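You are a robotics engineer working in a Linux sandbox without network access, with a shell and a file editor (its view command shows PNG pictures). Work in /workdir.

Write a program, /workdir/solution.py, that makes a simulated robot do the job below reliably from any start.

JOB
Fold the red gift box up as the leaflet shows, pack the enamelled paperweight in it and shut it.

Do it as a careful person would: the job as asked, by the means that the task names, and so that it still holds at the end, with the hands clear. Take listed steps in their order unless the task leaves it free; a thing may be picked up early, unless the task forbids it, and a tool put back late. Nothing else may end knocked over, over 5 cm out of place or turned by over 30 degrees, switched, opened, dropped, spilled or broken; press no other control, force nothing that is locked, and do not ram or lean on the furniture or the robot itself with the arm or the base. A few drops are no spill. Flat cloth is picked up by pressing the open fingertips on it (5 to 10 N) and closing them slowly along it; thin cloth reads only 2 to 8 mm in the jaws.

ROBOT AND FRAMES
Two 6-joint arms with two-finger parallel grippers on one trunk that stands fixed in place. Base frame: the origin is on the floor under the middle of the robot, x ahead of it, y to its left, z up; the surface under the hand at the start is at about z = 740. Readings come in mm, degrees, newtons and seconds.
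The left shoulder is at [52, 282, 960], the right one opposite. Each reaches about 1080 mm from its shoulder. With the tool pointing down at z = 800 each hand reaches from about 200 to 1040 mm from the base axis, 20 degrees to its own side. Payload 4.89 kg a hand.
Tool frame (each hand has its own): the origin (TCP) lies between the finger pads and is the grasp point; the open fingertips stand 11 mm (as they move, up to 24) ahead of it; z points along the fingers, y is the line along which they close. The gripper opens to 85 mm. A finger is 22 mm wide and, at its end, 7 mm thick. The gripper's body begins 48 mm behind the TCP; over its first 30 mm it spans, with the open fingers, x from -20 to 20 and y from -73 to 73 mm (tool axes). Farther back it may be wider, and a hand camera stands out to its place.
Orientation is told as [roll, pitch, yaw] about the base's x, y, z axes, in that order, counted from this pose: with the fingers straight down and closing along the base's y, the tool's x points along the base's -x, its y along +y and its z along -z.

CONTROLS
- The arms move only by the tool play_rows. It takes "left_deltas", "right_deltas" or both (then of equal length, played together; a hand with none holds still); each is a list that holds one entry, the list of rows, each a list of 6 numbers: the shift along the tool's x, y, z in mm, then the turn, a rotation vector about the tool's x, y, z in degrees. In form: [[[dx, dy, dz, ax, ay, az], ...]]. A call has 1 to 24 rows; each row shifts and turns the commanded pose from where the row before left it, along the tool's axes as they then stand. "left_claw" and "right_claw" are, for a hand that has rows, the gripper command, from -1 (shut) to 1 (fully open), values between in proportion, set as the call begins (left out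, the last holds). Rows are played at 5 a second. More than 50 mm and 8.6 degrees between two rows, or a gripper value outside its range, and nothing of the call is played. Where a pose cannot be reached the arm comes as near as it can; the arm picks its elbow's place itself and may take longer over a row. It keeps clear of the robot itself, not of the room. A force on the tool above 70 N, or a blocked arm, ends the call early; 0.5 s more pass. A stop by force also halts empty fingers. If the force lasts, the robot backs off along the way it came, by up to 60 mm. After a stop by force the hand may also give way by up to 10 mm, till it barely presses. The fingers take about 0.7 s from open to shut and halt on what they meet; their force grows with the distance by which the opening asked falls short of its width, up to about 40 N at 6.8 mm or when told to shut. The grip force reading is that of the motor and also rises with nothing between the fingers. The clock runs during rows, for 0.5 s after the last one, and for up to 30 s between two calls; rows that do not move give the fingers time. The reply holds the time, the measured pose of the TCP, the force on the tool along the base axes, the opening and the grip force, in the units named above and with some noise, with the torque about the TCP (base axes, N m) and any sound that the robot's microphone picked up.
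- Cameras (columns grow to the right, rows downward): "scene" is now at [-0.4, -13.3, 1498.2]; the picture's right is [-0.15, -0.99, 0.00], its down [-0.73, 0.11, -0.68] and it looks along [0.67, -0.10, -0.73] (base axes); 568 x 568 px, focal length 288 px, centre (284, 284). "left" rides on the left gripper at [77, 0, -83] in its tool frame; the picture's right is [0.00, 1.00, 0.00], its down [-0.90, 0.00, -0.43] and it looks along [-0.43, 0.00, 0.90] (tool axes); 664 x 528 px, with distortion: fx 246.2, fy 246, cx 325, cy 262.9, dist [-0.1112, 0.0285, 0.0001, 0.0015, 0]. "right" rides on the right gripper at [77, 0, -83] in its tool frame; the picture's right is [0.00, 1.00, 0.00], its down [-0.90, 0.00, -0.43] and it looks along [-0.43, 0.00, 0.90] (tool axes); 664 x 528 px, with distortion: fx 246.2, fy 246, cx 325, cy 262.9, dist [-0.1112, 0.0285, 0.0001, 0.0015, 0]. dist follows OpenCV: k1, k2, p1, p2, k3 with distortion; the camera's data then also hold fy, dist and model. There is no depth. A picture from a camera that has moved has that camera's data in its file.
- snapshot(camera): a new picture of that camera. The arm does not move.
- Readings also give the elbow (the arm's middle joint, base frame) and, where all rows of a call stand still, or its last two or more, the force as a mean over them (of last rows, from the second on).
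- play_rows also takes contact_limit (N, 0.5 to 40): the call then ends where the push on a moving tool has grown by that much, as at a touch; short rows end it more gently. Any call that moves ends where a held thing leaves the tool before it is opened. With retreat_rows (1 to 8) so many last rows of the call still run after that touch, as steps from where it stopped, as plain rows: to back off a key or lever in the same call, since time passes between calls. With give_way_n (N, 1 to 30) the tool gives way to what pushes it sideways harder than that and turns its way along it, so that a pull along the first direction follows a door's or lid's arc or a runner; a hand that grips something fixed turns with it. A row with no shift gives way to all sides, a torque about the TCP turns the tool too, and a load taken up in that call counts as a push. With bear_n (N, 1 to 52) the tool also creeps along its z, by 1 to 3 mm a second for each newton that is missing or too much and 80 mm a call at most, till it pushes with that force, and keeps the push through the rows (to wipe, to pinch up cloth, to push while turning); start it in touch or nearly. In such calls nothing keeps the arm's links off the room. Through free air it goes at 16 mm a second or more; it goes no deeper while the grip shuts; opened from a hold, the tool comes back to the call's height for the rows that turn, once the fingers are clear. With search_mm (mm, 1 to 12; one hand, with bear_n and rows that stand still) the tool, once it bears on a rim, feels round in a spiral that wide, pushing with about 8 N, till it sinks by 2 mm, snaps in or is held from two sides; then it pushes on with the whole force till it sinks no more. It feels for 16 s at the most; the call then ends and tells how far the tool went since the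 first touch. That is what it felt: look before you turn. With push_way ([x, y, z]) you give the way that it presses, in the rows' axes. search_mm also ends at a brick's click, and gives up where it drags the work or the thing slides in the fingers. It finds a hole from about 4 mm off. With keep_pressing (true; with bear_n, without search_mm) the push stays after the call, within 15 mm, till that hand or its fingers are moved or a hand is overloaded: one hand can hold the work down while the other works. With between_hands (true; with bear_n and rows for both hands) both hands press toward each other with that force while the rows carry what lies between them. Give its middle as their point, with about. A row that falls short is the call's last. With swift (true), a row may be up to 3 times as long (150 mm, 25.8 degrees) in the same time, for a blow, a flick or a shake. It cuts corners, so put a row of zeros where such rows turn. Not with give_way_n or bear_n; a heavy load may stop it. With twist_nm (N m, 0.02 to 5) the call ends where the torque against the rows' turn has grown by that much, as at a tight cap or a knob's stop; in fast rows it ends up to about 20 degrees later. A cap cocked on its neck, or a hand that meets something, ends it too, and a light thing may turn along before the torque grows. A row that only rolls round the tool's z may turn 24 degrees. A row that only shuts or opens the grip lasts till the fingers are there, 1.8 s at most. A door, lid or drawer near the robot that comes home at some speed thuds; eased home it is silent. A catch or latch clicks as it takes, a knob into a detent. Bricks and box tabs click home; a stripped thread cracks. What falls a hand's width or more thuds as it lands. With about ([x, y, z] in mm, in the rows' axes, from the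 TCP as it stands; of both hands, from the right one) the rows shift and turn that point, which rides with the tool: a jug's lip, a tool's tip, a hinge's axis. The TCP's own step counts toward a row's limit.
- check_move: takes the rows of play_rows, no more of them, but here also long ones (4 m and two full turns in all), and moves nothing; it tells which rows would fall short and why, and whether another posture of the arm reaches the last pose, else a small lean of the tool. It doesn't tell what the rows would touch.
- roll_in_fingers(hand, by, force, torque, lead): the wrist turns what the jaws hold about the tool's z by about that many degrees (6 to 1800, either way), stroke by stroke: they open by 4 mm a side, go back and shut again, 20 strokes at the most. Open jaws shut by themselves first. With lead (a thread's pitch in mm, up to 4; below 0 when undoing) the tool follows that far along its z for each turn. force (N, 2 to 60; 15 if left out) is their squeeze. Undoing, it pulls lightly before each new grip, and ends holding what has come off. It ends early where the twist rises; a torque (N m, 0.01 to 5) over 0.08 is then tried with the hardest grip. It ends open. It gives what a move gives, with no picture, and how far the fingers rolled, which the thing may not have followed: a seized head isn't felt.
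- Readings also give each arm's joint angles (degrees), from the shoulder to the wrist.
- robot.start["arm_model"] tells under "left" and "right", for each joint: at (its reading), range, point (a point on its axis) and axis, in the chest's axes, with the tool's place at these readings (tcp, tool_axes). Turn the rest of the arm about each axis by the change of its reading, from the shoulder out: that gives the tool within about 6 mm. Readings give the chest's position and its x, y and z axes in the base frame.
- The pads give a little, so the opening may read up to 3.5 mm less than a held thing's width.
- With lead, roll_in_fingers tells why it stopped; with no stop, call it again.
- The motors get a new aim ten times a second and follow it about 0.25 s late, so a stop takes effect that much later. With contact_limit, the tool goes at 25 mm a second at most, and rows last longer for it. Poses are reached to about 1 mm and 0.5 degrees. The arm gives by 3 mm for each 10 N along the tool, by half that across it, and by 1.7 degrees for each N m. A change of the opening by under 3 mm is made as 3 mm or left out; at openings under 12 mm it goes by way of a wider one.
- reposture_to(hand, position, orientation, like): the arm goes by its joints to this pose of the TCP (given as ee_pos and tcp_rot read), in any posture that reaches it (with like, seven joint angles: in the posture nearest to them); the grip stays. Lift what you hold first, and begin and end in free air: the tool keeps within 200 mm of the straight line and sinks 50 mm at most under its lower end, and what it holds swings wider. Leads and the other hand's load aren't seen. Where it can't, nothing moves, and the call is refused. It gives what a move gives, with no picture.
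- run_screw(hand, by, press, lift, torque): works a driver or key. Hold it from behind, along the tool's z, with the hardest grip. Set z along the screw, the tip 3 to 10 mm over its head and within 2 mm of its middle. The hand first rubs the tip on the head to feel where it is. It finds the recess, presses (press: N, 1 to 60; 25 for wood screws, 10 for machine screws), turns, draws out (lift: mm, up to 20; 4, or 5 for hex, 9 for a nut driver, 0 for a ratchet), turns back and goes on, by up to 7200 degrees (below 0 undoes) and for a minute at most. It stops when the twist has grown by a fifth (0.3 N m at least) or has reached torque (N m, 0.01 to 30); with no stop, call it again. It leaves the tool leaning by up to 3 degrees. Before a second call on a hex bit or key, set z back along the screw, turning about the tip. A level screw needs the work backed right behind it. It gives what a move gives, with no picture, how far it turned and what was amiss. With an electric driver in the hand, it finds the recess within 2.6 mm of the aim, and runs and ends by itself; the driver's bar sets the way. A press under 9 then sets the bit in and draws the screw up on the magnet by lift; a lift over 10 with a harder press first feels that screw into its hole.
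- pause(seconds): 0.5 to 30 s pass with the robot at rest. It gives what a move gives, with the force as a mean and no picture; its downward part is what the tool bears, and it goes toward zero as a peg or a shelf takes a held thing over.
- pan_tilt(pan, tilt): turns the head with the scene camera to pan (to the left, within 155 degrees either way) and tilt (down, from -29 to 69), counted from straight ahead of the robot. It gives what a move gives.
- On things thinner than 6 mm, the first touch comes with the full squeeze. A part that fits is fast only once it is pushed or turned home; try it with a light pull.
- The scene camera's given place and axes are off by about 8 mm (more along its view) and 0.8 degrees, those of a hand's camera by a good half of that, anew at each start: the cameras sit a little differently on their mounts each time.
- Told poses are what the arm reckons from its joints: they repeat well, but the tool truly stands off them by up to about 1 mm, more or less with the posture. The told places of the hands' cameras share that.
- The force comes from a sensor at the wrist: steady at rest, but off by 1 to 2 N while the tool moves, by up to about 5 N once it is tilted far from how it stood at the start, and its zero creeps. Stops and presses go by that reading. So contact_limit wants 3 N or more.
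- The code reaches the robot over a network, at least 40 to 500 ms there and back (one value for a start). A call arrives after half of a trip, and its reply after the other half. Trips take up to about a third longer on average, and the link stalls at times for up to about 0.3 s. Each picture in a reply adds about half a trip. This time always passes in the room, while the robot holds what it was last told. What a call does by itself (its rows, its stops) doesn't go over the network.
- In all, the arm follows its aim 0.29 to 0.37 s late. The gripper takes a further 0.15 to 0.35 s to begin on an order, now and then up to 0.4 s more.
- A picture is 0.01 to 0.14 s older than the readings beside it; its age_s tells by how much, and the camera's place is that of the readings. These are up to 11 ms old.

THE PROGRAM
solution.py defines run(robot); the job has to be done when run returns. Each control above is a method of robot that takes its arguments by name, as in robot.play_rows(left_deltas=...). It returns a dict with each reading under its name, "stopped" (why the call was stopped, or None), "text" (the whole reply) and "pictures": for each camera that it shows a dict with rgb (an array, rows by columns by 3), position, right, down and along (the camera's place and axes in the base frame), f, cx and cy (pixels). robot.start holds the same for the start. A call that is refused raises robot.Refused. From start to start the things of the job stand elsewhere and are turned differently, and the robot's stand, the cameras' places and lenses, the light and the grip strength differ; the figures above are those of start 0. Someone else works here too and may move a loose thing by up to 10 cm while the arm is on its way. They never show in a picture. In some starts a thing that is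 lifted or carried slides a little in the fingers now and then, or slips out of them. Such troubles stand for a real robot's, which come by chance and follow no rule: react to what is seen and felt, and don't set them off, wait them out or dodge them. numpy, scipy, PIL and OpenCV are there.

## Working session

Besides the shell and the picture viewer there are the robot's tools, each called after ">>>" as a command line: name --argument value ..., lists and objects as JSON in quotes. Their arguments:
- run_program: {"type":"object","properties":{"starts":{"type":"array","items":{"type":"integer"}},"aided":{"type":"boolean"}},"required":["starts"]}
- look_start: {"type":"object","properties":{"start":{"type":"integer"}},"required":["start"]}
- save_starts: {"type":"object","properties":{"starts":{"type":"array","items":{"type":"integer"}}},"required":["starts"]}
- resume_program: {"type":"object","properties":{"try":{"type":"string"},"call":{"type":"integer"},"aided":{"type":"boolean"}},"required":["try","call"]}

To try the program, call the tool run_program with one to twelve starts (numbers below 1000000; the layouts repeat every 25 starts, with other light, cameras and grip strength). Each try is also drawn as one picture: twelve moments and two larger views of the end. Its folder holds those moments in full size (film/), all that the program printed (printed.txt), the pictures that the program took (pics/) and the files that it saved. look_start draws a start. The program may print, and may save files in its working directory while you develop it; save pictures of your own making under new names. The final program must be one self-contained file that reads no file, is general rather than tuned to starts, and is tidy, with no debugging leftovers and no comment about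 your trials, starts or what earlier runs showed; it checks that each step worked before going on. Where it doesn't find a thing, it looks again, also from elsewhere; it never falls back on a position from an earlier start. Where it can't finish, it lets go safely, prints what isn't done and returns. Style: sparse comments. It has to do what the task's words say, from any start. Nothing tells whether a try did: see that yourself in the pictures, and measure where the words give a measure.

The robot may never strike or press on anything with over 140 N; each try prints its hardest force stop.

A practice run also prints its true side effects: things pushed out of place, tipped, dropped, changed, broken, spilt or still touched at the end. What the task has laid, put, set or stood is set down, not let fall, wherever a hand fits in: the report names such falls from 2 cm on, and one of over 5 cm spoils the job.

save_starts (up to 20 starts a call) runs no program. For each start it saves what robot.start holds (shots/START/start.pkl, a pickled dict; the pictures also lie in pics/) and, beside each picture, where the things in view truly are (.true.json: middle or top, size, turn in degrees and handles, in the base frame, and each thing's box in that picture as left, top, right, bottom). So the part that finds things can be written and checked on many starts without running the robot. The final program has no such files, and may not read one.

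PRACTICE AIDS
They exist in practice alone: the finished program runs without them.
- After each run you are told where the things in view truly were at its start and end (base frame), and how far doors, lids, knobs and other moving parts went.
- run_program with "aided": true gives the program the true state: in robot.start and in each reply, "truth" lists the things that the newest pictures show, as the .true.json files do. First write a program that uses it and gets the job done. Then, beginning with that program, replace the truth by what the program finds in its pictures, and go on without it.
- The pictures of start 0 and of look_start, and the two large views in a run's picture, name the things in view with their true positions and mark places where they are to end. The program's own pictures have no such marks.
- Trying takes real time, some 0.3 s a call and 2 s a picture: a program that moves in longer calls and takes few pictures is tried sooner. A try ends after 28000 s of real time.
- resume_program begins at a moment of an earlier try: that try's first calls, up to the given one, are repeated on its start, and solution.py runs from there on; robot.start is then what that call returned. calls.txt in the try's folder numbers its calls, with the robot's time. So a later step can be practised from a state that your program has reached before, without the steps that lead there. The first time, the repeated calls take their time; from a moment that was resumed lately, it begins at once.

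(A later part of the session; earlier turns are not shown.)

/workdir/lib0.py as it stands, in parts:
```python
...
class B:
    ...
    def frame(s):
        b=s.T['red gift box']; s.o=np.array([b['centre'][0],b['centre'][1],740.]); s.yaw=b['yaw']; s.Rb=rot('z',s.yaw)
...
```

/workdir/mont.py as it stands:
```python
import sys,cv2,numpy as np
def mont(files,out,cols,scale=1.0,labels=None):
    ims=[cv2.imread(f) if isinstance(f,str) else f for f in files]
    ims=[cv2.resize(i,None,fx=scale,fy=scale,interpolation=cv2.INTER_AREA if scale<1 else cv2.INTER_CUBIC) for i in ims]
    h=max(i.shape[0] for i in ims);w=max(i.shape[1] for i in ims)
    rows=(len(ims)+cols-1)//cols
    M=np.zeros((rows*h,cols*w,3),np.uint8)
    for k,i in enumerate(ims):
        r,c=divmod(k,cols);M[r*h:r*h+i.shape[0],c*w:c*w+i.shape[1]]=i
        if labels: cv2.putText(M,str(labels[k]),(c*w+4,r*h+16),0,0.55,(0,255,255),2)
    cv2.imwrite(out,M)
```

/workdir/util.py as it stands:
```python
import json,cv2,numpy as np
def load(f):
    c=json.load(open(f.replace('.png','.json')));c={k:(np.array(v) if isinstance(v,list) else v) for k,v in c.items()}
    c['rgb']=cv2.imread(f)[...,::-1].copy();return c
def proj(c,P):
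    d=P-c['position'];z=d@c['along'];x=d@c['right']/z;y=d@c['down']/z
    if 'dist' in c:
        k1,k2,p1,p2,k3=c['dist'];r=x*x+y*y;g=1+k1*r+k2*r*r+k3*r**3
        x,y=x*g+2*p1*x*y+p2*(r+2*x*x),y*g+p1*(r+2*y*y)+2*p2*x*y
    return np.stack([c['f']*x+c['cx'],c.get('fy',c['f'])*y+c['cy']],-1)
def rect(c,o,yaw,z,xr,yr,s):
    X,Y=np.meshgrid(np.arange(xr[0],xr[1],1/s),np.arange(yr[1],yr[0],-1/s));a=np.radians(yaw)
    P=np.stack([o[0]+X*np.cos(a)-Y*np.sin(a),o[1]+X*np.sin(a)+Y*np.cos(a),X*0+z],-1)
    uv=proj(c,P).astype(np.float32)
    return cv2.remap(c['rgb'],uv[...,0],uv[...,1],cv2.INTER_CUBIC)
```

```bash
cd /workdir && for r in 023 024 025 026; do echo == $r; head -1 runs/${r}_start11/calls.txt | cut -c1-100; sed -n '/^def run/,$p' runs/${r}_start11/solution.py; done; cut -c1-150 runs/024_start11/printed.txt | tail -32; python3 -c "
import pickle
s=pickle.load(open('shots/0/start.pkl','rb')); print(s.keys()); m=s['arm_model']['left']; print(m); print({k:(v if k!='rgb' else 0) for k,v in s['pictures']['left'].items()})"
```

```text
== 023
1 2.8 s play_rows
def run(robot):
    b=B(robot); b.HIDE=('back ear',); b.snap('scene'); frame2(b); h='right'
    for w,lam,z in [(38,10,12),(32,0,12),(25,0,12),(18,0,12),(13,0,12),(7,0,12)]:
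        b.go(h,f2at(-58-max(0,9.5-w)/2*-1,z,w,lam),step=5,claw=w/42.5-1,wait=2); b.log(f'close{w}',h)
    b.snap('right')
    b.go(h,f2at(-68,12,30,0),claw=30/42.5-1,wait=3); b.log('open',h)
    b.go(h,f2at(-68,90,30,0),wait=3); b.log('up',h)
    b.snap('right')
== 024
1 2.8 s play_rows
def run(robot):
    b=B(robot); b.HIDE=('back ear',); b.snap('scene'); frame2(b); h='right'
    R=tool(0)
    b.go(h,((0,-52,60),R),claw=-1,wait=2); sync(b,h)
    for z in (48,46,44,42,40,38):
        b.go(h,((0,-52,z),R),step=4,wait=2); b.log(f'press{z}',h)
    print([k for k in b.last]); 
    b.go(h,((0,-52,80),R),wait=2); b.log('up',h)
    up(b,'left',130); b.go('left',((-50,200,200),tool(90)))
    b.go(h,((0,-30,100),tool(90,(0,25))),claw=1); b.snap('right'); b.go(h,((0,-130,100),tool(-90,(0,-25)))); b.snap('right')
== 025
1 2.8 s play_rows
def run(robot):
    b=B(robot); b.HIDE=('ear','side','top','inner','front'); b.snap('scene'); frame2(b)
    up(b,'left',130); b.go('left',((0,330,150),tool(90)))
    up(b,'right',130)
    hold(b,'right',(-25,160),tool(-130,(-18,-18))); b.snap('scene'); frame2(b)
    R=tool(20)
    b.go('left',((140,230,130),R))
    R=tool(0)
    lift_edge(b,'left',(87,164),(1,0),35.5,R)
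    push_over(b,'left',(87,164),(1,0),35.5,R,20,160,r=28,dwell=3)
    up(b,'left',130); b.go('left',((0,300,130),tool(90)))
    up(b,'right',110)
    hold(b,'right',(0,140),tool(-90,(0,-28))); b.snap('scene'); frame2(b)
    R=tool(90)
    lift_edge(b,'left',(0,203),(0,1),35.5,R,N=22)
    push_over(b,'left',(0,203),(0,1),35.5,R,20,168,r=28,dwell=5)
    up(b,'left',130); b.go('left',((-150,230,130),tool(180)))
    up(b,'right',110)
    hold(b,'right',(25,160),tool(-50,(18,-18))); b.snap('scene'); frame2(b)
    R=tool(180)
    lift_edge(b,'left',(-87,164),(-1,0),35.5,R)
    push_over(b,'left',(-87,164),(-1,0),35.5,R,20,160,r=28,dwell=3)
    up(b,'left',130); b.snap('left'); b.log('end')
== 026
1 2.8 s play_rows
def run(robot):
    b=B(robot); b.HIDE=('ear','side','top','inner','front'); b.snap('scene'); frame2(b)
    up(b,'left',130); b.go('left',((0,330,150),tool(90)))
    up(b,'right',130)
    hold(b,'right',(-35,160),tool(-135,(-22,-22))); b.snap('scene'); frame2(b)
    R=tool(180)
    b.go('left',((140,230,130),R))
    lift_edge(b,'left',(87,164),(1,0),35.5,R)
    push_over(b,'left',(87,164),(1,0),35.5,R,20,160,r=28,dwell=3)
    up(b,'left',130); b.go('left',((0,300,130),tool(90)))
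    up(b,'right',110)
    hold(b,'right',(0,140),tool(-90,(0,-28))); b.snap('scene'); frame2(b)
    R=tool(90)
    lift_edge(b,'left',(0,203),(0,1),35.5,R,N=22)
    push_over(b,'left',(0,203),(0,1),35.5,R,20,168,r=28,dwell=5)
    up(b,'left',130); b.go('left',((-150,230,130),tool(180)))
    up(b,'right',110)
    hold(b,'right',(25,160),tool(-50,(18,-18))); b.snap('scene'); frame2(b)
    R=tool(180)
    lift_edge(b,'left',(-87,164),(-1,0),35.5,R)
    push_over(b,'left',(-87,164),(-1,0),35.5,R,20,160,r=28,dwell=3)
    up(b,'left',130); b.snap('left'); b.log('end')
press48 r tip[  0.2 -51.   47.5] F[ 0.4  0.3 -0.4] w0.0 fw=90 iw=101 lfe=90 ls=92 rfe=90 rs=88 wt=78 | [500 101 741] -11 t0 
TEXT ['heard: click, click']
press46 r tip[  0.4 -51.   47. ] F[0.5 0.4 2.3] w0.0 fw=89 iw=98 lfe=90 ls=92 rfe=90 rs=89 wt=81 | [500 101 741] -11 t0 
press44 r tip[  0.4 -51.   46.8] F[-0.5 -0.7  7.4] w0.0 fw=89 iw=98 lfe=90 ls=92 rfe=90 rs=89 wt=81 | [500 101 741] -11 t0 
press42 r tip[  0.4 -50.5  46.6] F[-1.5 -0.4 11.6] w0.0 fw=90 iw=98 lfe=90 ls=92 rfe=90 rs=89 wt=81 | [500 101 741] -11 t0 
press40 r tip[  0.5 -50.6  46.5] F[-1.5  0.5 14.2] w0.0 fw=90 iw=97 lfe=90 ls=92 rfe=90 rs=89 wt=82 | [500 101 741] -11 t0 
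press38 r tip[  0.6 -50.5  46.2] F[-2.3 -0.1 18.4] w0.0 fw=90 iw=94 lfe=90 ls=92 rfe=90 rs=89 wt=85 | [500 101 741] -11 t0 
['stopped', 'text', 'clock', 'left_ee_pos', 'left_tcp_rot', 'left_force', 'left_mean force', 'left_still pressing with', 'left_ft_torque', 'left_width
up r tip[  0.6 -51.2  79.5] F[ 0.6  0.3 -0.5] w0.0 fw=89 iw=93 lfe=90 ls=92 rfe=90 rs=89 wt=86 | [500 101 741] -11 t0 
TEXT ['right hand out of reach, approached as far as the arm can: row 7 (row 7: joint 6 at its end (1 is at the shoulder); short by 2.0 mm and 7.0 deg
dict_keys(['stopped', 'text', 'clock', 'left_ee_pos', 'left_tcp_rot', 'left_force', 'left_ft_torque', 'left_width', 'left_gripper_force', 'left_joint angles', 'left_elbow', 'right_ee_pos', 'right_tcp_rot', 'right_force', 'right_ft_torque', 'right_width', 'right_gripper_force', 'right_joint angles', 'right_elbow', 'chest position', 'chest axes', 'head pan, tilt', 'pictures', 'arm_model'])
{'at': [3.28, 16.41, 0.0, 83.8, 100.22, 89.93, 3.17], 'range': [[-170.0, 170.0], [-95.0, 112.0], [0.0, 0.0], [2.0, 164.0], [-66.0, 273.0], [-170.0, 170.0], [-175.0, 175.0]], 'point': [[60.0, 420.0, 0.0], [52.1, 282.2, 0.0], [52.1, 282.2, 0.0], [179.5, 406.1, 407.7], [564.6, 384.0, 338.2], [557.4, 257.2, 338.2], [657.2, 251.4, 238.2]], 'axis': [[0.0, 0.0, -1.0], [0.0573, 0.9984, 0.0], [0.0, 0.0, 0.0], [0.0573, 0.9984, 0.0], [-0.0573, -0.9984, 0.0], [0.9984, -0.0573, 0.0001], [0.0, 0.0011, 1.0]], 'slides': [False, False, False, False, False, False, False], 'tcp': [657.2, 251.2, 96.2], 'tool_axes': [[-1.0, 0.0019, 0.0], [0.0019, 1.0, -0.0011], [0.0, -0.0011, -1.0]]}
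{'position': array([ 580.6,  251.7, 1138.7]), 'right': array([ 1.0e-04,  1.0e+00, -1.8e-03]), 'down': array([9.029e-01, 8.000e-04, 4.298e-01]), 'along': array([ 0.4298, -0.0017, -0.9029]), 'f': 246.2, 'cx': 325.0, 'cy': 262.9, 'fy': 246.0, 'dist': array([-1.112e-01,  2.850e-02,  1.000e-04,  1.500e-03,  0.000e+00]), 'model': 'radial', 'age_s': 0.016, 'rgb': 0}
```

```bash
cd /workdir && sed -n '/^def run/,$p' runs/022_start11/solution.py; cut -c1-135 runs/022_start11/printed.txt | sed 's/lfe=.*r[fs]e*=[0-9]*//' | tail -27; cut -c1-140 runs/023_start11/printed.txt | tail -9
```

```text
def run(robot):
    b=B(robot); b.HIDE=('back ear',); b.snap('scene'); frame2(b); h='right'
    R=tool(-90)
    lift_edge(b,h,(0,-92.5),(0,-1),55,R,top=46,N=13)
    for a in (10,14,20,30,45,60,72):
        c,s=cs(a); b.go(h,((0,-56.5-84*c-11,max(84*s-13,3)),R),step=6); b.log(f'arc{a}',h)
    for y,z in [(-62,71),(-45,72),(-33,69),(-25,60),(-22,49)]:
        b.go(h,((0,y-11,z),R),step=8); b.log('push',h)
    b.go(h,((0,-45,75),R),((0,-80,76),R),((0,-125,70),R),step=20); b.log('rel',h)
    w=42
    b.go(h,f1at(-125,66,w,25),claw=w/42.5-1,wait=1); sync(b,h); b.snap('right')
    for y,z in [(-95,66),(-75,70),(-52,72),(-36,66),(-22,51),(-17,40),(-17,28)]:
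        b.go(h,f1at(y,z,w,25),step=8); b.log(f'roll{y},{z}',h)
    b.snap('right')
 table r tip[   0.8 -164.8    0. ] F[ 0.5 -3.   5.8] w0.0  | [499 101 741] -11 t0 
  [0.9 z0.8 fz-1.0]  [3.9 z1.0 fz-1.2]  [8.2 z0.9 fz-0.8]  [13.2 z0.9 fz1.1]
 pre r tip[   0.9 -157.9    0.9] F[  1.4 -12.9   1.1] w0.0  | [499 101 741] -11 t0 
lifted r tip[   0.8 -141.6   37.6] F[ 0.6 -8.6  3.6] w0.0 fw=2 iw=15  wt=34 | [499 101 741] -11 t0 
rel r tip[   0.7 -166.1    3.6] F[ 0.7  0.4 -0.6] w0.0 iw=-1  wt=11 | [499 101 741] -11 t0 
arc10 r tip[   1.1 -156.5    2.7] F[  0.6 -18.1   1.7] w0.0 iw=-1  wt=11 | [499 101 741] -11 t0 
arc14 r tip[   1.  -155.1    7. ] F[  0.6 -16.8   2.4] w0.0 iw=1  wt=15 | [500 102 741] -11 t0 
arc20 r tip[   1.2 -151.8   15.5] F[ -0.3 -16.7   3.9] w0.0 iw=6  wt=22 | [500 102 741] -11 t0 
arc30 r tip[   0.8 -142.8   29.4] F[ 0.6 -9.1  2.6] w0.0 fw=1 iw=12  wt=34 | [500 102 741] -11 t0 
arc45 r tip[   0.9 -128.1   45.9] F[ 0.1 -3.8 -0.5] w0.0 fw=10 iw=13  wt=46 | [500 102 741] -11 t0 
arc60 r tip[   0.9 -111.2   58.7] F[ 1.5 -3.3 -0.3] w0.0 fw=22 iw=13  wt=52 | [500 102 741] -11 t0 
arc72 r tip[  1.  -94.6  66.7] F[ 0.5 -3.4  0.4] w0.0 fw=35 iw=12  wt=56 | [500 102 741] -11 t0 
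push r tip[  0.8 -73.9  70.6] F[ 1.3 -2.2  1.6] w0.0 fw=50 iw=11  wt=61 | [500 102 741] -11 t0 
push r tip[  0.7 -56.9  71.8] F[ 1.2 -1.5  0.8] w0.0 fw=65 iw=9  wt=60 | [500 102 741] -11 t0 
push r tip[  0.5 -44.4  69. ] F[ 1.  -0.8  2.4] w0.0 fw=76 iw=9  wt=60 | [500 102 741] -11 t0 
push r tip[  0.3 -35.8  61.3] F[-0.4 -1.2  2.3] w0.0 fw=80 iw=9  wt=69 | [500 102 741] -11 t0 
push r tip[  0.2 -32.5  49.9] F[-0.2  0.4  2.9] w0.0 fw=80 iw=11  wt=84 | [500 102 741] -11 t0 
rel r tip[   0.7 -125.2   69.4] F[ 0.2  0.5 -0.2] w0.0 fw=42 iw=2  wt=41 | [500 102 741] -11 t0 
roll-95,66 r tip[  -0.1 -114.8   55.6] F[-1.1 -1.3 -0.1] w42.3 fw=45 iw=2  wt=42 | [500 102 741] -11 t0 
roll-75,70 r tip[ -0.1 -94.2  59.6] F[-1.5 -1.2 -0.4] w42.3 fw=57 iw=2  wt=47 | [500 102 741] -11 t0 
roll-52,72 r tip[ -0.2 -71.5  62.1] F[-1.2 -1.9 -0.2] w42.3 fw=71 iw=2  wt=52 | [500 102 741] -11 t0 
roll-36,66 r tip[ -0.5 -55.9  56.3] F[-1.2 -1.7  0.5] w42.3 fw=80 iw=4  wt=59 | [500 102 741] -11 t0 
roll-22,51 r tip[  0.2 -41.9  42.2] F[-2.1 -0.6  2.3] w42.8 fw=88 iw=6  wt=74 | [500 102 741] -11 t0 
roll-17,40 r tip[  0.2 -37.1  31.2] F[-1.9 -1.5  3.7] w42.8 fw=91 iw=9  wt=87 | [500 102 741] -11 t0 
roll-17,28 r tip[  0.1 -36.5  20.4] F[-1.9 -0.3  5.4] w42.8 fw=91 iw=14  wt=98 | [500 102 741] -11 t0 
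close38 r tip[ -0.1 -38.4  14. ] F[-0.4  0.3  4.1] w38.4 fw=91 iw=32 lfe=94 ls=92 rfe=93 rs=91 wt=99 | [500 102 741] -11 t0 
close32 r tip[ -0.1 -41.7  10.5] F[2.3 0.3 3.9] w31.9 fw=91 iw=46 lfe=93 ls=92 rfe=92 rs=91 wt=99 | [500 102 741] -11 t0 
close25 r tip[ -0.1 -45.8  10.6] F[-0.2  0.9  2.9] w24.4 fw=90 iw=58 lfe=92 ls=92 rfe=91 rs=91 wt=98 | [500 102 741] -11 t0 
close18 r tip[ -0.2 -47.4  11. ] F[1.6 5.4 1. ] w22.1 fw=88 iw=66 lfe=90 ls=92 rfe=90 rs=90 wt=93 | [500 102 741] -11 t0 
close13 r tip[  0.  -50.2  11.9] F[1.5 2.4 3.6] w16.5 fw=89 iw=92 lfe=90 ls=92 rfe=90 rs=88 wt=77 | [500 102 741] -11 t0 
close7 r tip[  0.1 -53.4  12.5] F[0.3 0.5 6.7] w9.2 fw=90 iw=110 lfe=90 ls=92 rfe=90 rs=88 wt=70 | [500 101 741] -11 t0 
open r tip[  0.1 -53.    9.5] F[ 0.5  0.3 -0.4] w30.5 fw=90 iw=102 lfe=90 ls=92 rfe=90 rs=88 wt=77 | [500 101 741] -11 t0 
up r tip[  0.2 -52.9  87.7] F[ 0.6  0.4 -1. ] w30.5 fw=90 iw=102 lfe=90 ls=92 rfe=90 rs=88 wt=77 | [500 101 741] -11 t0 
```

```bash
cd /workdir && cat > tmp/col.py <<'E'
import sys; sys.path.insert(0,'/workdir')
from util import *
np.set_printoptions(precision=2,suppress=True,linewidth=200)
rows=[]
for n in range(25):
    T={t['name']:t for t in json.load(open(f'shots/{n}/pics/000_scene.true.json'))['things']}
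    b=T['red gift box']; out=[]
    for cam in ('scene','left','right'):
        c=load(f'shots/{n}/pics/000_{cam}.png')
        card=rect(c,b['centre'][:2],b['yaw'],742,(-60,60),(-100,150),.2).reshape(-1,3).astype(float)
        tab=rect(c,b['centre'][:2],0,740,(-120,120),(-450,450),.1).reshape(-1,3).astype(float)
        q=lambda a:(a[:,0]-a[:,1])/(a[:,0]+a[:,1]+20)
        tab=tab[(q(tab)<.3)&(tab[:,1]>50)]; card=card[card[:,0]>45]
        if len(card)<50 or len(tab)<50: out.append([np.nan]*6); continue
        out.append([np.percentile(q(card),10),np.median(q(card)),np.median(card[:,0]),np.median(q(tab)),np.percentile(q(tab),95),np.median(tab[:,1])])
    rows.append(out)
rows=np.array(rows)
for i,cam in enumerate(('scene','left','right')): print(cam,'min',np.nanmin(rows[:,i],0),'med',np.nanmedian(rows[:,i],0),'max',np.nanmax(rows[:,i],0))
E
python3 tmp/col.py; python3 -c "
from mont import *
a=cv2.imread('runs/003_start17/pics/009_left.png')[100:330,0:160]
b=cv2.imread('runs/003_start17/pics/007_left.png')[30:330,130:530]
import glob
c=cv2.imread(sorted(glob.glob('runs/026_start11/pics/*left.png'))[-1])
d=cv2.imread(sorted(glob.glob('runs/033_start11/pics/*right.png'))[-1])
mont([cv2.resize(a,None,fx=2.2,fy=2.2),cv2.resize(b,None,fx=1.66,fy=1.66),c,d],'tmp/a.png',2,1.0)"
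```

```text
scene min [  0.42   0.46  74.     0.05   0.09 131.  ] med [  0.45   0.48 162.     0.07   0.12 161.  ] max [  0.53   0.56 193.     0.13   0.16 199.  ]
left min [  0.35   0.45  80.     0.03   0.07 120.5 ] med [  0.44   0.47 146.     0.06   0.11 158.  ] max [  0.5    0.53 183.     0.1    0.14 202.  ]
right min [  0.4    0.43  71.     0.03   0.07 113.  ] med [  0.44   0.47 146.     0.07   0.12 142.  ] max [  0.52   0.55 210.     0.11   0.15 200.  ]
```

View /workdir/tmp/a.png

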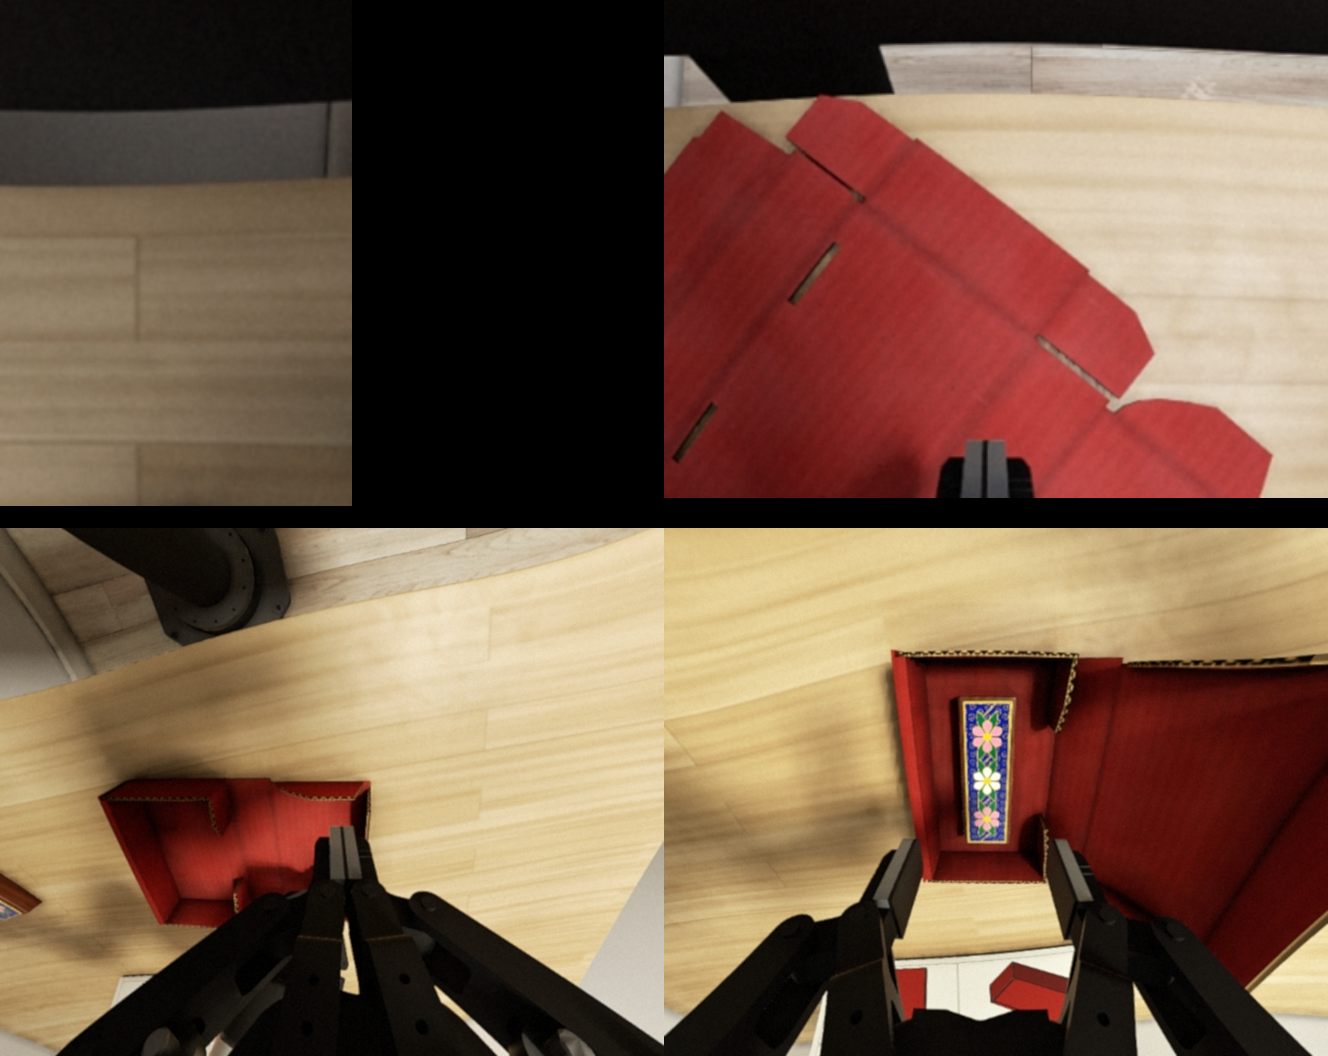

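```bash
mkdir -p /workdir/src && cd /workdir/src && cat > a_geom.py <<'E'
"""Fold the red gift box, pack the paperweight in it and shut the lid."""
import cv2
import numpy as np
from scipy.optimize import least_squares
from scipy.spatial.transform import Rotation

LEFT, RIGHT = 'left', 'right'
OTHER = {LEFT: RIGHT, RIGHT: LEFT}
SIGN = {LEFT: 1, RIGHT: -1}
TIP = 24.0      # shut fingertips ahead of the TCP
CARD = 2.7      # thickness of the card
HOVER = 130.0   # fingertip height for looking and travelling


class Trouble(Exception):
    """A step did not go as it should."""


def cs(degrees):
    return np.cos(np.radians(degrees)), np.sin(np.radians(degrees))


def wrap(degrees, low=-180.0):
    return (degrees - low) % 360.0 + low


def turn(vector):
    """Rotation matrix of a rotation vector in degrees."""
    return Rotation.from_rotvec(np.asarray(vector, float), degrees=True).as_matrix()


class Place:
    """A frame lying on the table."""

    def __init__(self, x, y, yaw, z):
        self.origin = np.array([x, y, z], float)
        self.yaw = yaw
        self.axes = turn([0, 0, yaw])

    def world(self, points):
        return np.asarray(points, float) @ self.axes.T + self.origin

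    def local(self, points):
        return (np.asarray(points, float) - self.origin) @ self.axes

    def child(self, x, y, yaw):
        return Place(*self.world([x, y, 0])[:2], self.yaw + yaw, self.origin[2])

    def pose(self, x, y, z, azimuth, lean=(0, 0)):
        """Fingertip position, bearing of the hand's camera and lean of the tool, in the base frame."""
        return np.r_[self.world([x, y, z]), azimuth + self.yaw, self.axes[:2, :2] @ lean]


def mirrored(half):
    return half + [(-x, y) for x, y in reversed(half)]


def blank_panels():
    """Parent, hinge (x, y, outward bearing) and outline of each panel; +y points to the lid."""
    panels = {
        'base': (None, None, mirrored([(91.5, -56.5), (91.5, 56.5)])),
        'front wall': ('base', (0, -56.5, -90), mirrored([(93, -99.6), (93, -56.5)])),
        'wall top': ('front wall', (0, -99.6, -90), mirrored([(88.5, -106.4), (88.5, -99.6)])),
        'inner wall': ('wall top', (0, -106.4, -90), mirrored(
            [(33, -147.5), (35, -151), (66, -151), (68, -147.5), (86, -147.5), (88.3, -106.4)])),
        'back wall': ('base', (0, 56.5, 90), mirrored([(91.7, 56.5), (91.7, 99.6)])),
        'lid': ('back wall', (0, 99.6, 90), mirrored([(87.5, 99.6), (87.5, 203)])),
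        'flap': ('lid', (0, 203, 90), mirrored([(82, 203), (70.5, 238.5)])),
    }
    for s, end in ((1, '+'), (-1, '-')):
        def outline(*points):
            return [(s * x, y) for x, y in points][::s]
        out = 90 - 90 * s
        panels['side' + end] = ('base', (s * 91.5, 0, out), outline(
            (91.5, -53.8), (134.7, -53.8), (134.7, 53.8), (91.5, 53.8)))
        panels['front ear' + end] = ('side' + end, (s * 114, -53.3, -90), outline(
            (94.7, -109.5), (123, -109.5), (133, -91), (133, -53.3), (94.7, -53.3)))
        panels['back ear' + end] = ('side' + end, (s * 114, 53.3, 90), outline(
            (94.7, 53.3), (133, 53.3), (133, 84), (124, 103), (94.7, 103)))
        panels['wing' + end] = ('lid', (s * 87, 164, out), outline(
            (87, 106), (99, 112), (109, 121), (117, 132), (122.5, 145), (122.5, 183), (87, 196.5)))
    return panels


PANELS = blank_panels()


def along_outline(outline, spacing):
    """Points on an outline and their outward normals."""
    points, normals = [], []
    corners = np.array(outline, float)
    for a, b in zip(corners, np.roll(corners, -1, 0)):
        length = np.linalg.norm(b - a)
        count = int(np.ceil(length / spacing))
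        points += [a + (b - a) * (k + 0.5) / count for k in range(count)]
        normals += [np.array([b[1] - a[1], a[0] - b[0]]) / length] * count
    return np.array(points), np.array(normals)


def fold_frames(angles):
    """For each panel, the turn and shift that take its flat drawing to the box frame."""
    frames = {'base': (np.eye(3), np.array([0, 0, CARD / 2]))}
    for name, (parent, hinge, _) in PANELS.items():
        if parent:
            c, s = cs(hinge[2])
            bend = turn(np.array([s, -c, 0]) * angles.get(name, 0.0))
            point = np.array([hinge[0], hinge[1], 0.0])
            axes, shift = frames[parent]
            frames[name] = (axes @ bend, shift + axes @ (point - bend @ point))
    return frames


def on_panel(frame, flat):
    return np.asarray(flat, float) @ frame[0][:, :2].T + frame[1]


RIMS = {name: along_outline(panel[2], 6.0) for name, panel in PANELS.items()}
E
cat > b_vision.py <<'E'


# ---------------------------------------------------------------- seeing

RED = 0.27      # redness that parts the card from the table
MOUNT_ERROR = {'scene': (10.0, 1.0), LEFT: (5.0, 0.6), RIGHT: (5.0, 0.6)}


def sample(image, pixels, outside=np.nan):
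    flat = np.float32(pixels).reshape(-1, 2)
    pad = -len(flat) % 512
    grid = np.r_[flat, np.zeros((pad, 2), np.float32)].reshape(-1, 512, 2)
    values = cv2.remap(image, grid, None, cv2.INTER_LINEAR, borderValue=(outside,) * 4)
    return values.reshape(-1, *image.shape[2:])[:len(flat)].reshape(pixels.shape[:-1] + image.shape[2:])


class View:
    """A picture with its camera; mount corrects the told place and axes."""

    def __init__(self, name, picture, mount):
        self.name, self.mount = name, mount
        self.rgb = cv2.GaussianBlur(np.float32(picture['rgb']), (0, 0), 0.6)
        self.position = np.array(picture['position'], float)
        self.axes = np.array([picture[k] for k in ('right', 'down', 'along')], float)
        self.focal = np.array([picture['f'], picture.get('fy', picture['f'])])
        self.centre = np.array([picture['cx'], picture['cy']])
        self.dist = picture.get('dist', np.zeros(5))
        red, green = self.rgb[..., 0], self.rgb[..., 1]
        self.redness = (red - green) / (red + green + 20)
        self.clear = np.float32((self.redness < RED) & (green > 55))

    def project(self, points):
        d = ((points - self.position) @ self.axes.T - self.mount[:3]) @ turn(self.mount[3:])
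        depth = np.maximum(d[..., 2], 10.0)
        x, y = np.clip(d[..., 0] / depth, -3, 3), np.clip(d[..., 1] / depth, -3, 3)
        k1, k2, p1, p2, k3 = self.dist
        r = x * x + y * y
        gain = 1 + r * (k1 + r * (k2 + r * k3))
        return np.stack([x * gain + 2 * p1 * x * y + p2 * (r + 2 * x * x),
                         y * gain + 2 * p2 * x * y + p1 * (r + 2 * y * y)], -1) * self.focal + self.centre

    def from_above(self, place, xs, ys, height=0.0):
        """The picture as it lies in a level plane; rows follow xs and columns ys."""
        grid = np.stack(np.meshgrid(xs, ys, [height], indexing='ij'), -1)[:, :, 0]
        return sample(self.rgb, self.project(place.world(grid)), 0)

    def evidence(self):
        """1 on card, -1 on what is plainly not card, 0 on dark things such as the grippers."""
        return np.float32(self.redness > RED) - self.clear


def silhouette(view, box, angles, loose=()):
    """Box-frame points on the rim of the card as the view sees it, with outward picture normals."""
    frames = fold_frames(angles)
    eye = box.local(view.position)
    cover = np.zeros(view.redness.shape, np.uint8)
    points, normals = [], []
    for name, (rim, out) in RIMS.items():
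        axes, shift = frames[name]
        face = axes[:, 2] * np.sign((eye - shift) @ axes[:, 2]) * CARD / 2
        spots = on_panel(frames[name], rim) + face
        pixels = view.project(box.world(spots))
        cv2.fillPoly(cover, [np.int32(np.round(pixels))], 1)
        if name in loose:
            continue
        way = view.project(box.world(spots + out[:, ::-1] * [-1, 1] @ axes[:, :2].T)) - pixels
        across = way[:, ::-1] * [1, -1] / (np.linalg.norm(way, axis=1, keepdims=True) + 1e-9)
        beyond = view.project(box.world(spots + out @ axes[:, :2].T)) - pixels
        points.append(spots)
        normals.append(across * np.sign((across * beyond).sum(1, keepdims=True)))
    points, normals = np.vstack(points), np.vstack(normals)
    pixels = view.project(box.world(points))
    probes = pixels[:, None] + normals[:, None] * np.array([[2.0], [4.5]])
    keep = sample(np.float32(cover), probes).max(1) < 0.5
    return points[keep], normals[keep]


def find_edges(view, pixels, normals, span):
    """Offset of the nearest step from card to background along each normal; nan where there is none."""
    steps = np.arange(-span - 3, span + 4.1, 0.5)
    probes = pixels[:, None] + normals[:, None] * steps[:, None]
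    level = sample(view.redness, probes) - RED
    clear = sample(view.clear, probes, 0)
    inner, outer = level[:, 4:-9], level[:, 5:-8]
    step = (inner > 0) & (outer <= 0) & (level[:, :-13] > 0) & (clear[:, 13:] > 0.5)
    offsets = steps[4:-9] + 0.5 * inner / np.where(step, inner - outer, 1)
    nearest = np.where(step, np.abs(offsets), np.inf).argmin(1)
    rows = np.arange(len(pixels))
    return np.where(step[rows, nearest], offsets[rows, nearest], np.nan)


def agreement(view, box, angles, loose=()):
    """How many rim points lie on an edge of the picture, and their share of those in plain view."""
    points, normals = silhouette(view, box, angles, loose)
    pixels = view.project(box.world(points))
    hits = np.abs(find_edges(view, pixels, normals, 2.5)) < 2.5
    misses = (sample(view.clear, pixels - 3 * normals, 0) > 0.5) | (sample(view.redness, pixels + 4 * normals) > RED)
    return hits.sum(), hits.sum() / max((hits | misses).sum(), 1)


def fit_box(views, box, angles, loose=(), calibrate=False, spans=(12, 6, 3, 2)):
    """Align the model with the views; with calibrate, their cameras' mounts are fitted too."""
    mounts = {view.name: view.mount for view in views} if calibrate else {}
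    start = np.r_[box.origin[:2], box.yaw, np.zeros(6 * len(mounts))]
    spread = np.concatenate([[30.0, 30.0, 10.0]] + [np.repeat(MOUNT_ERROR[name], 3) for name in mounts])
    values = np.concatenate([start[:3], *mounts.values()])

    def placed(v):
        for k, mount in enumerate(mounts.values()):
            mount[:] = v[3 + 6 * k:9 + 6 * k]
        return Place(*v[:3], box.origin[2])

    for span in spans:
        now, matches = placed(values), []
        for view in views:
            points, normals = silhouette(view, now, angles, loose)
            pixels = view.project(now.world(points))
            offsets = find_edges(view, pixels, normals, span)
            ok = np.isfinite(offsets)
            scale = 1 / np.hypot(1, points[ok, 2] / 20) / (span / 4)
            matches.append((view, points[ok], normals[ok], (pixels * normals).sum(1)[ok] + offsets[ok], scale))

        def errors(v):
            trial = placed(v)
            gaps = np.concatenate([((view.project(trial.world(p)) * n).sum(1) - aim) * scale
                                   for view, p, n, aim, scale in matches])
            return np.r_[gaps / (1 + gaps ** 2 / 2) ** 0.3, (v - start) / spread]

        values = least_squares(errors, values, x_scale=spread, max_nfev=12).x
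    return placed(values)


def search_box(view, near, angles, loose, shift, twist):
    """Best-fitting place of the box within a shift and a twist of near."""
    frames = fold_frames(angles)
    spots = np.vstack([on_panel(frames[name], 0.85 * rim[::3] + 0.15 * rim.mean(0))
                       for name, (rim, _) in RIMS.items() if name not in loose])
    evidence = cv2.GaussianBlur(view.evidence(), (0, 0), 1.5)
    reach = np.arange(-shift, shift + 1, 8.0)
    shifts = np.stack(np.meshgrid(reach, reach, [0.0]), -1).reshape(-1, 1, 3)
    found = []
    for yaw in near.yaw + np.arange(-twist, twist + 1, 5.0):
        points = Place(*near.origin[:2], yaw, near.origin[2]).world(spots)
        scores = sample(evidence, view.project(points + shifts), 0).mean(1)
        x, y, z = near.origin + shifts[scores.argmax(), 0]
        found.append((scores.max(), Place(x, y, wrap(yaw), z)))
    found.sort(key=lambda item: -item[0])
    rivals = [place for _, place in found if abs(wrap(place.yaw - found[0][1].yaw)) > 30]
    fits = [fit_box([view], place, angles, loose) for place in [found[0][1]] + rivals[:1]]
    return max(fits, key=lambda place: np.prod(agreement(view, place, angles, loose)))


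def find_blank(view, height):
    """The flat blank anywhere on the table, or None."""
    xs, ys = np.arange(150, 1200, 4.0), np.arange(-650, 650, 4.0)
    top = view.from_above(Place(0, 0, 0, height), xs, ys, CARD)
    red = np.uint8((top[..., 0] - top[..., 1]) / (top[..., 0] + top[..., 1] + 20) > RED)
    red = cv2.morphologyEx(red, cv2.MORPH_OPEN, np.ones((5, 5), np.uint8))
    count, _, stats, middles = cv2.connectedComponentsWithStats(red)
    for blob in 1 + np.argsort(-stats[1:, cv2.CC_STAT_AREA])[:2]:
        near = Place(xs[0] + 4 * middles[blob, 1], ys[0] + 4 * middles[blob, 0], 0, height)
        box = search_box(view, near, {}, (), 88, 180)
        hits, share = agreement(view, box, {})
        if hits > 90 and share > 0.7:
            return box
    return None
E
cat > ../tmp/t1.py <<'E'
import sys,time,pickle,json
exec(open('/workdir/src/a_geom.py').read()+open('/workdir/src/b_vision.py').read())
np.set_printoptions(precision=1,suppress=True,linewidth=200)
for n in range(25):
    s=pickle.load(open(f'/workdir/shots/{n}/start.pkl','rb'))
    T={t['name']:t for t in json.load(open(f'/workdir/shots/{n}/pics/000_scene.true.json'))['things']}; b=T['red gift box']
    v=View('scene',s['pictures']['scene'],np.zeros(6)); t=time.time()
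    box=find_blank(v,740.)
    if box is None: print(n,'none'); continue
    h,sh=agreement(v,box,{})
    print(n,box.origin[:2]-b['centre'][:2],round(wrap(box.yaw-b['yaw']),1),h,round(sh,2),round(time.time()-t,1),end=' | ' if n%3<2 else '\n')
E
python3 ../tmp/t1.py
```

```text
0 [ 9.7 -8.2] -0.6 220 0.99 1.0 | 1 [ 8.7 -6.4] -1.1 201 0.99 0.8 | 2 [20.   0.3] 0.0 219 1.0 0.9
3 [6.1 6.6] 0.1 225 1.0 1.0 | 4 [ 9.4 -6. ] -0.0 209 0.95 1.0 | 5 [20.6 17.4] 0.0 214 1.0 0.9
6 [-4.1  4.2] -0.7 219 0.99 0.8 | 7 [-0.6  7.3] -0.7 223 1.0 0.9 | 8 [26.3 24. ] -0.2 205 1.0 0.8
9 [4.4 2.7] -0.5 216 1.0 0.9 | 10 [ -8.3 -19.3] -1.7 225 0.99 0.8 | 11 [15.1  6.5] 0.5 231 1.0 0.9
12 [-0.3 -2. ] -1.2 227 1.0 0.8 | 13 [ 6.7 -4.1] -1.3 222 1.0 0.9 | 14 [-10.2 -15.7] 0.1 193 0.93 0.8
15 [-9.   1.4] 0.4 217 0.99 0.9 | 16 [-9.2  9.5] 1.6 169 0.93 0.8 | 17 [20.2 22.3] -0.5 223 1.0 0.9
18 [10.9 13.8] 0.0 207 0.98 0.8 | 19 [46.9  4.7] -0.6 219 1.0 0.8 | 20 [13.9  2.6] 0.3 223 1.0 0.8
21 [ 16.1 -30.1] -1.2 201 0.99 0.9 | 22 [-0.9 11.3] -0.4 226 1.0 0.9 | 23 [12.3 -2.5] 0.7 218 0.98 0.9
24 [-3.4 -3.7] 0.0 215 0.99 0.9 | 
```

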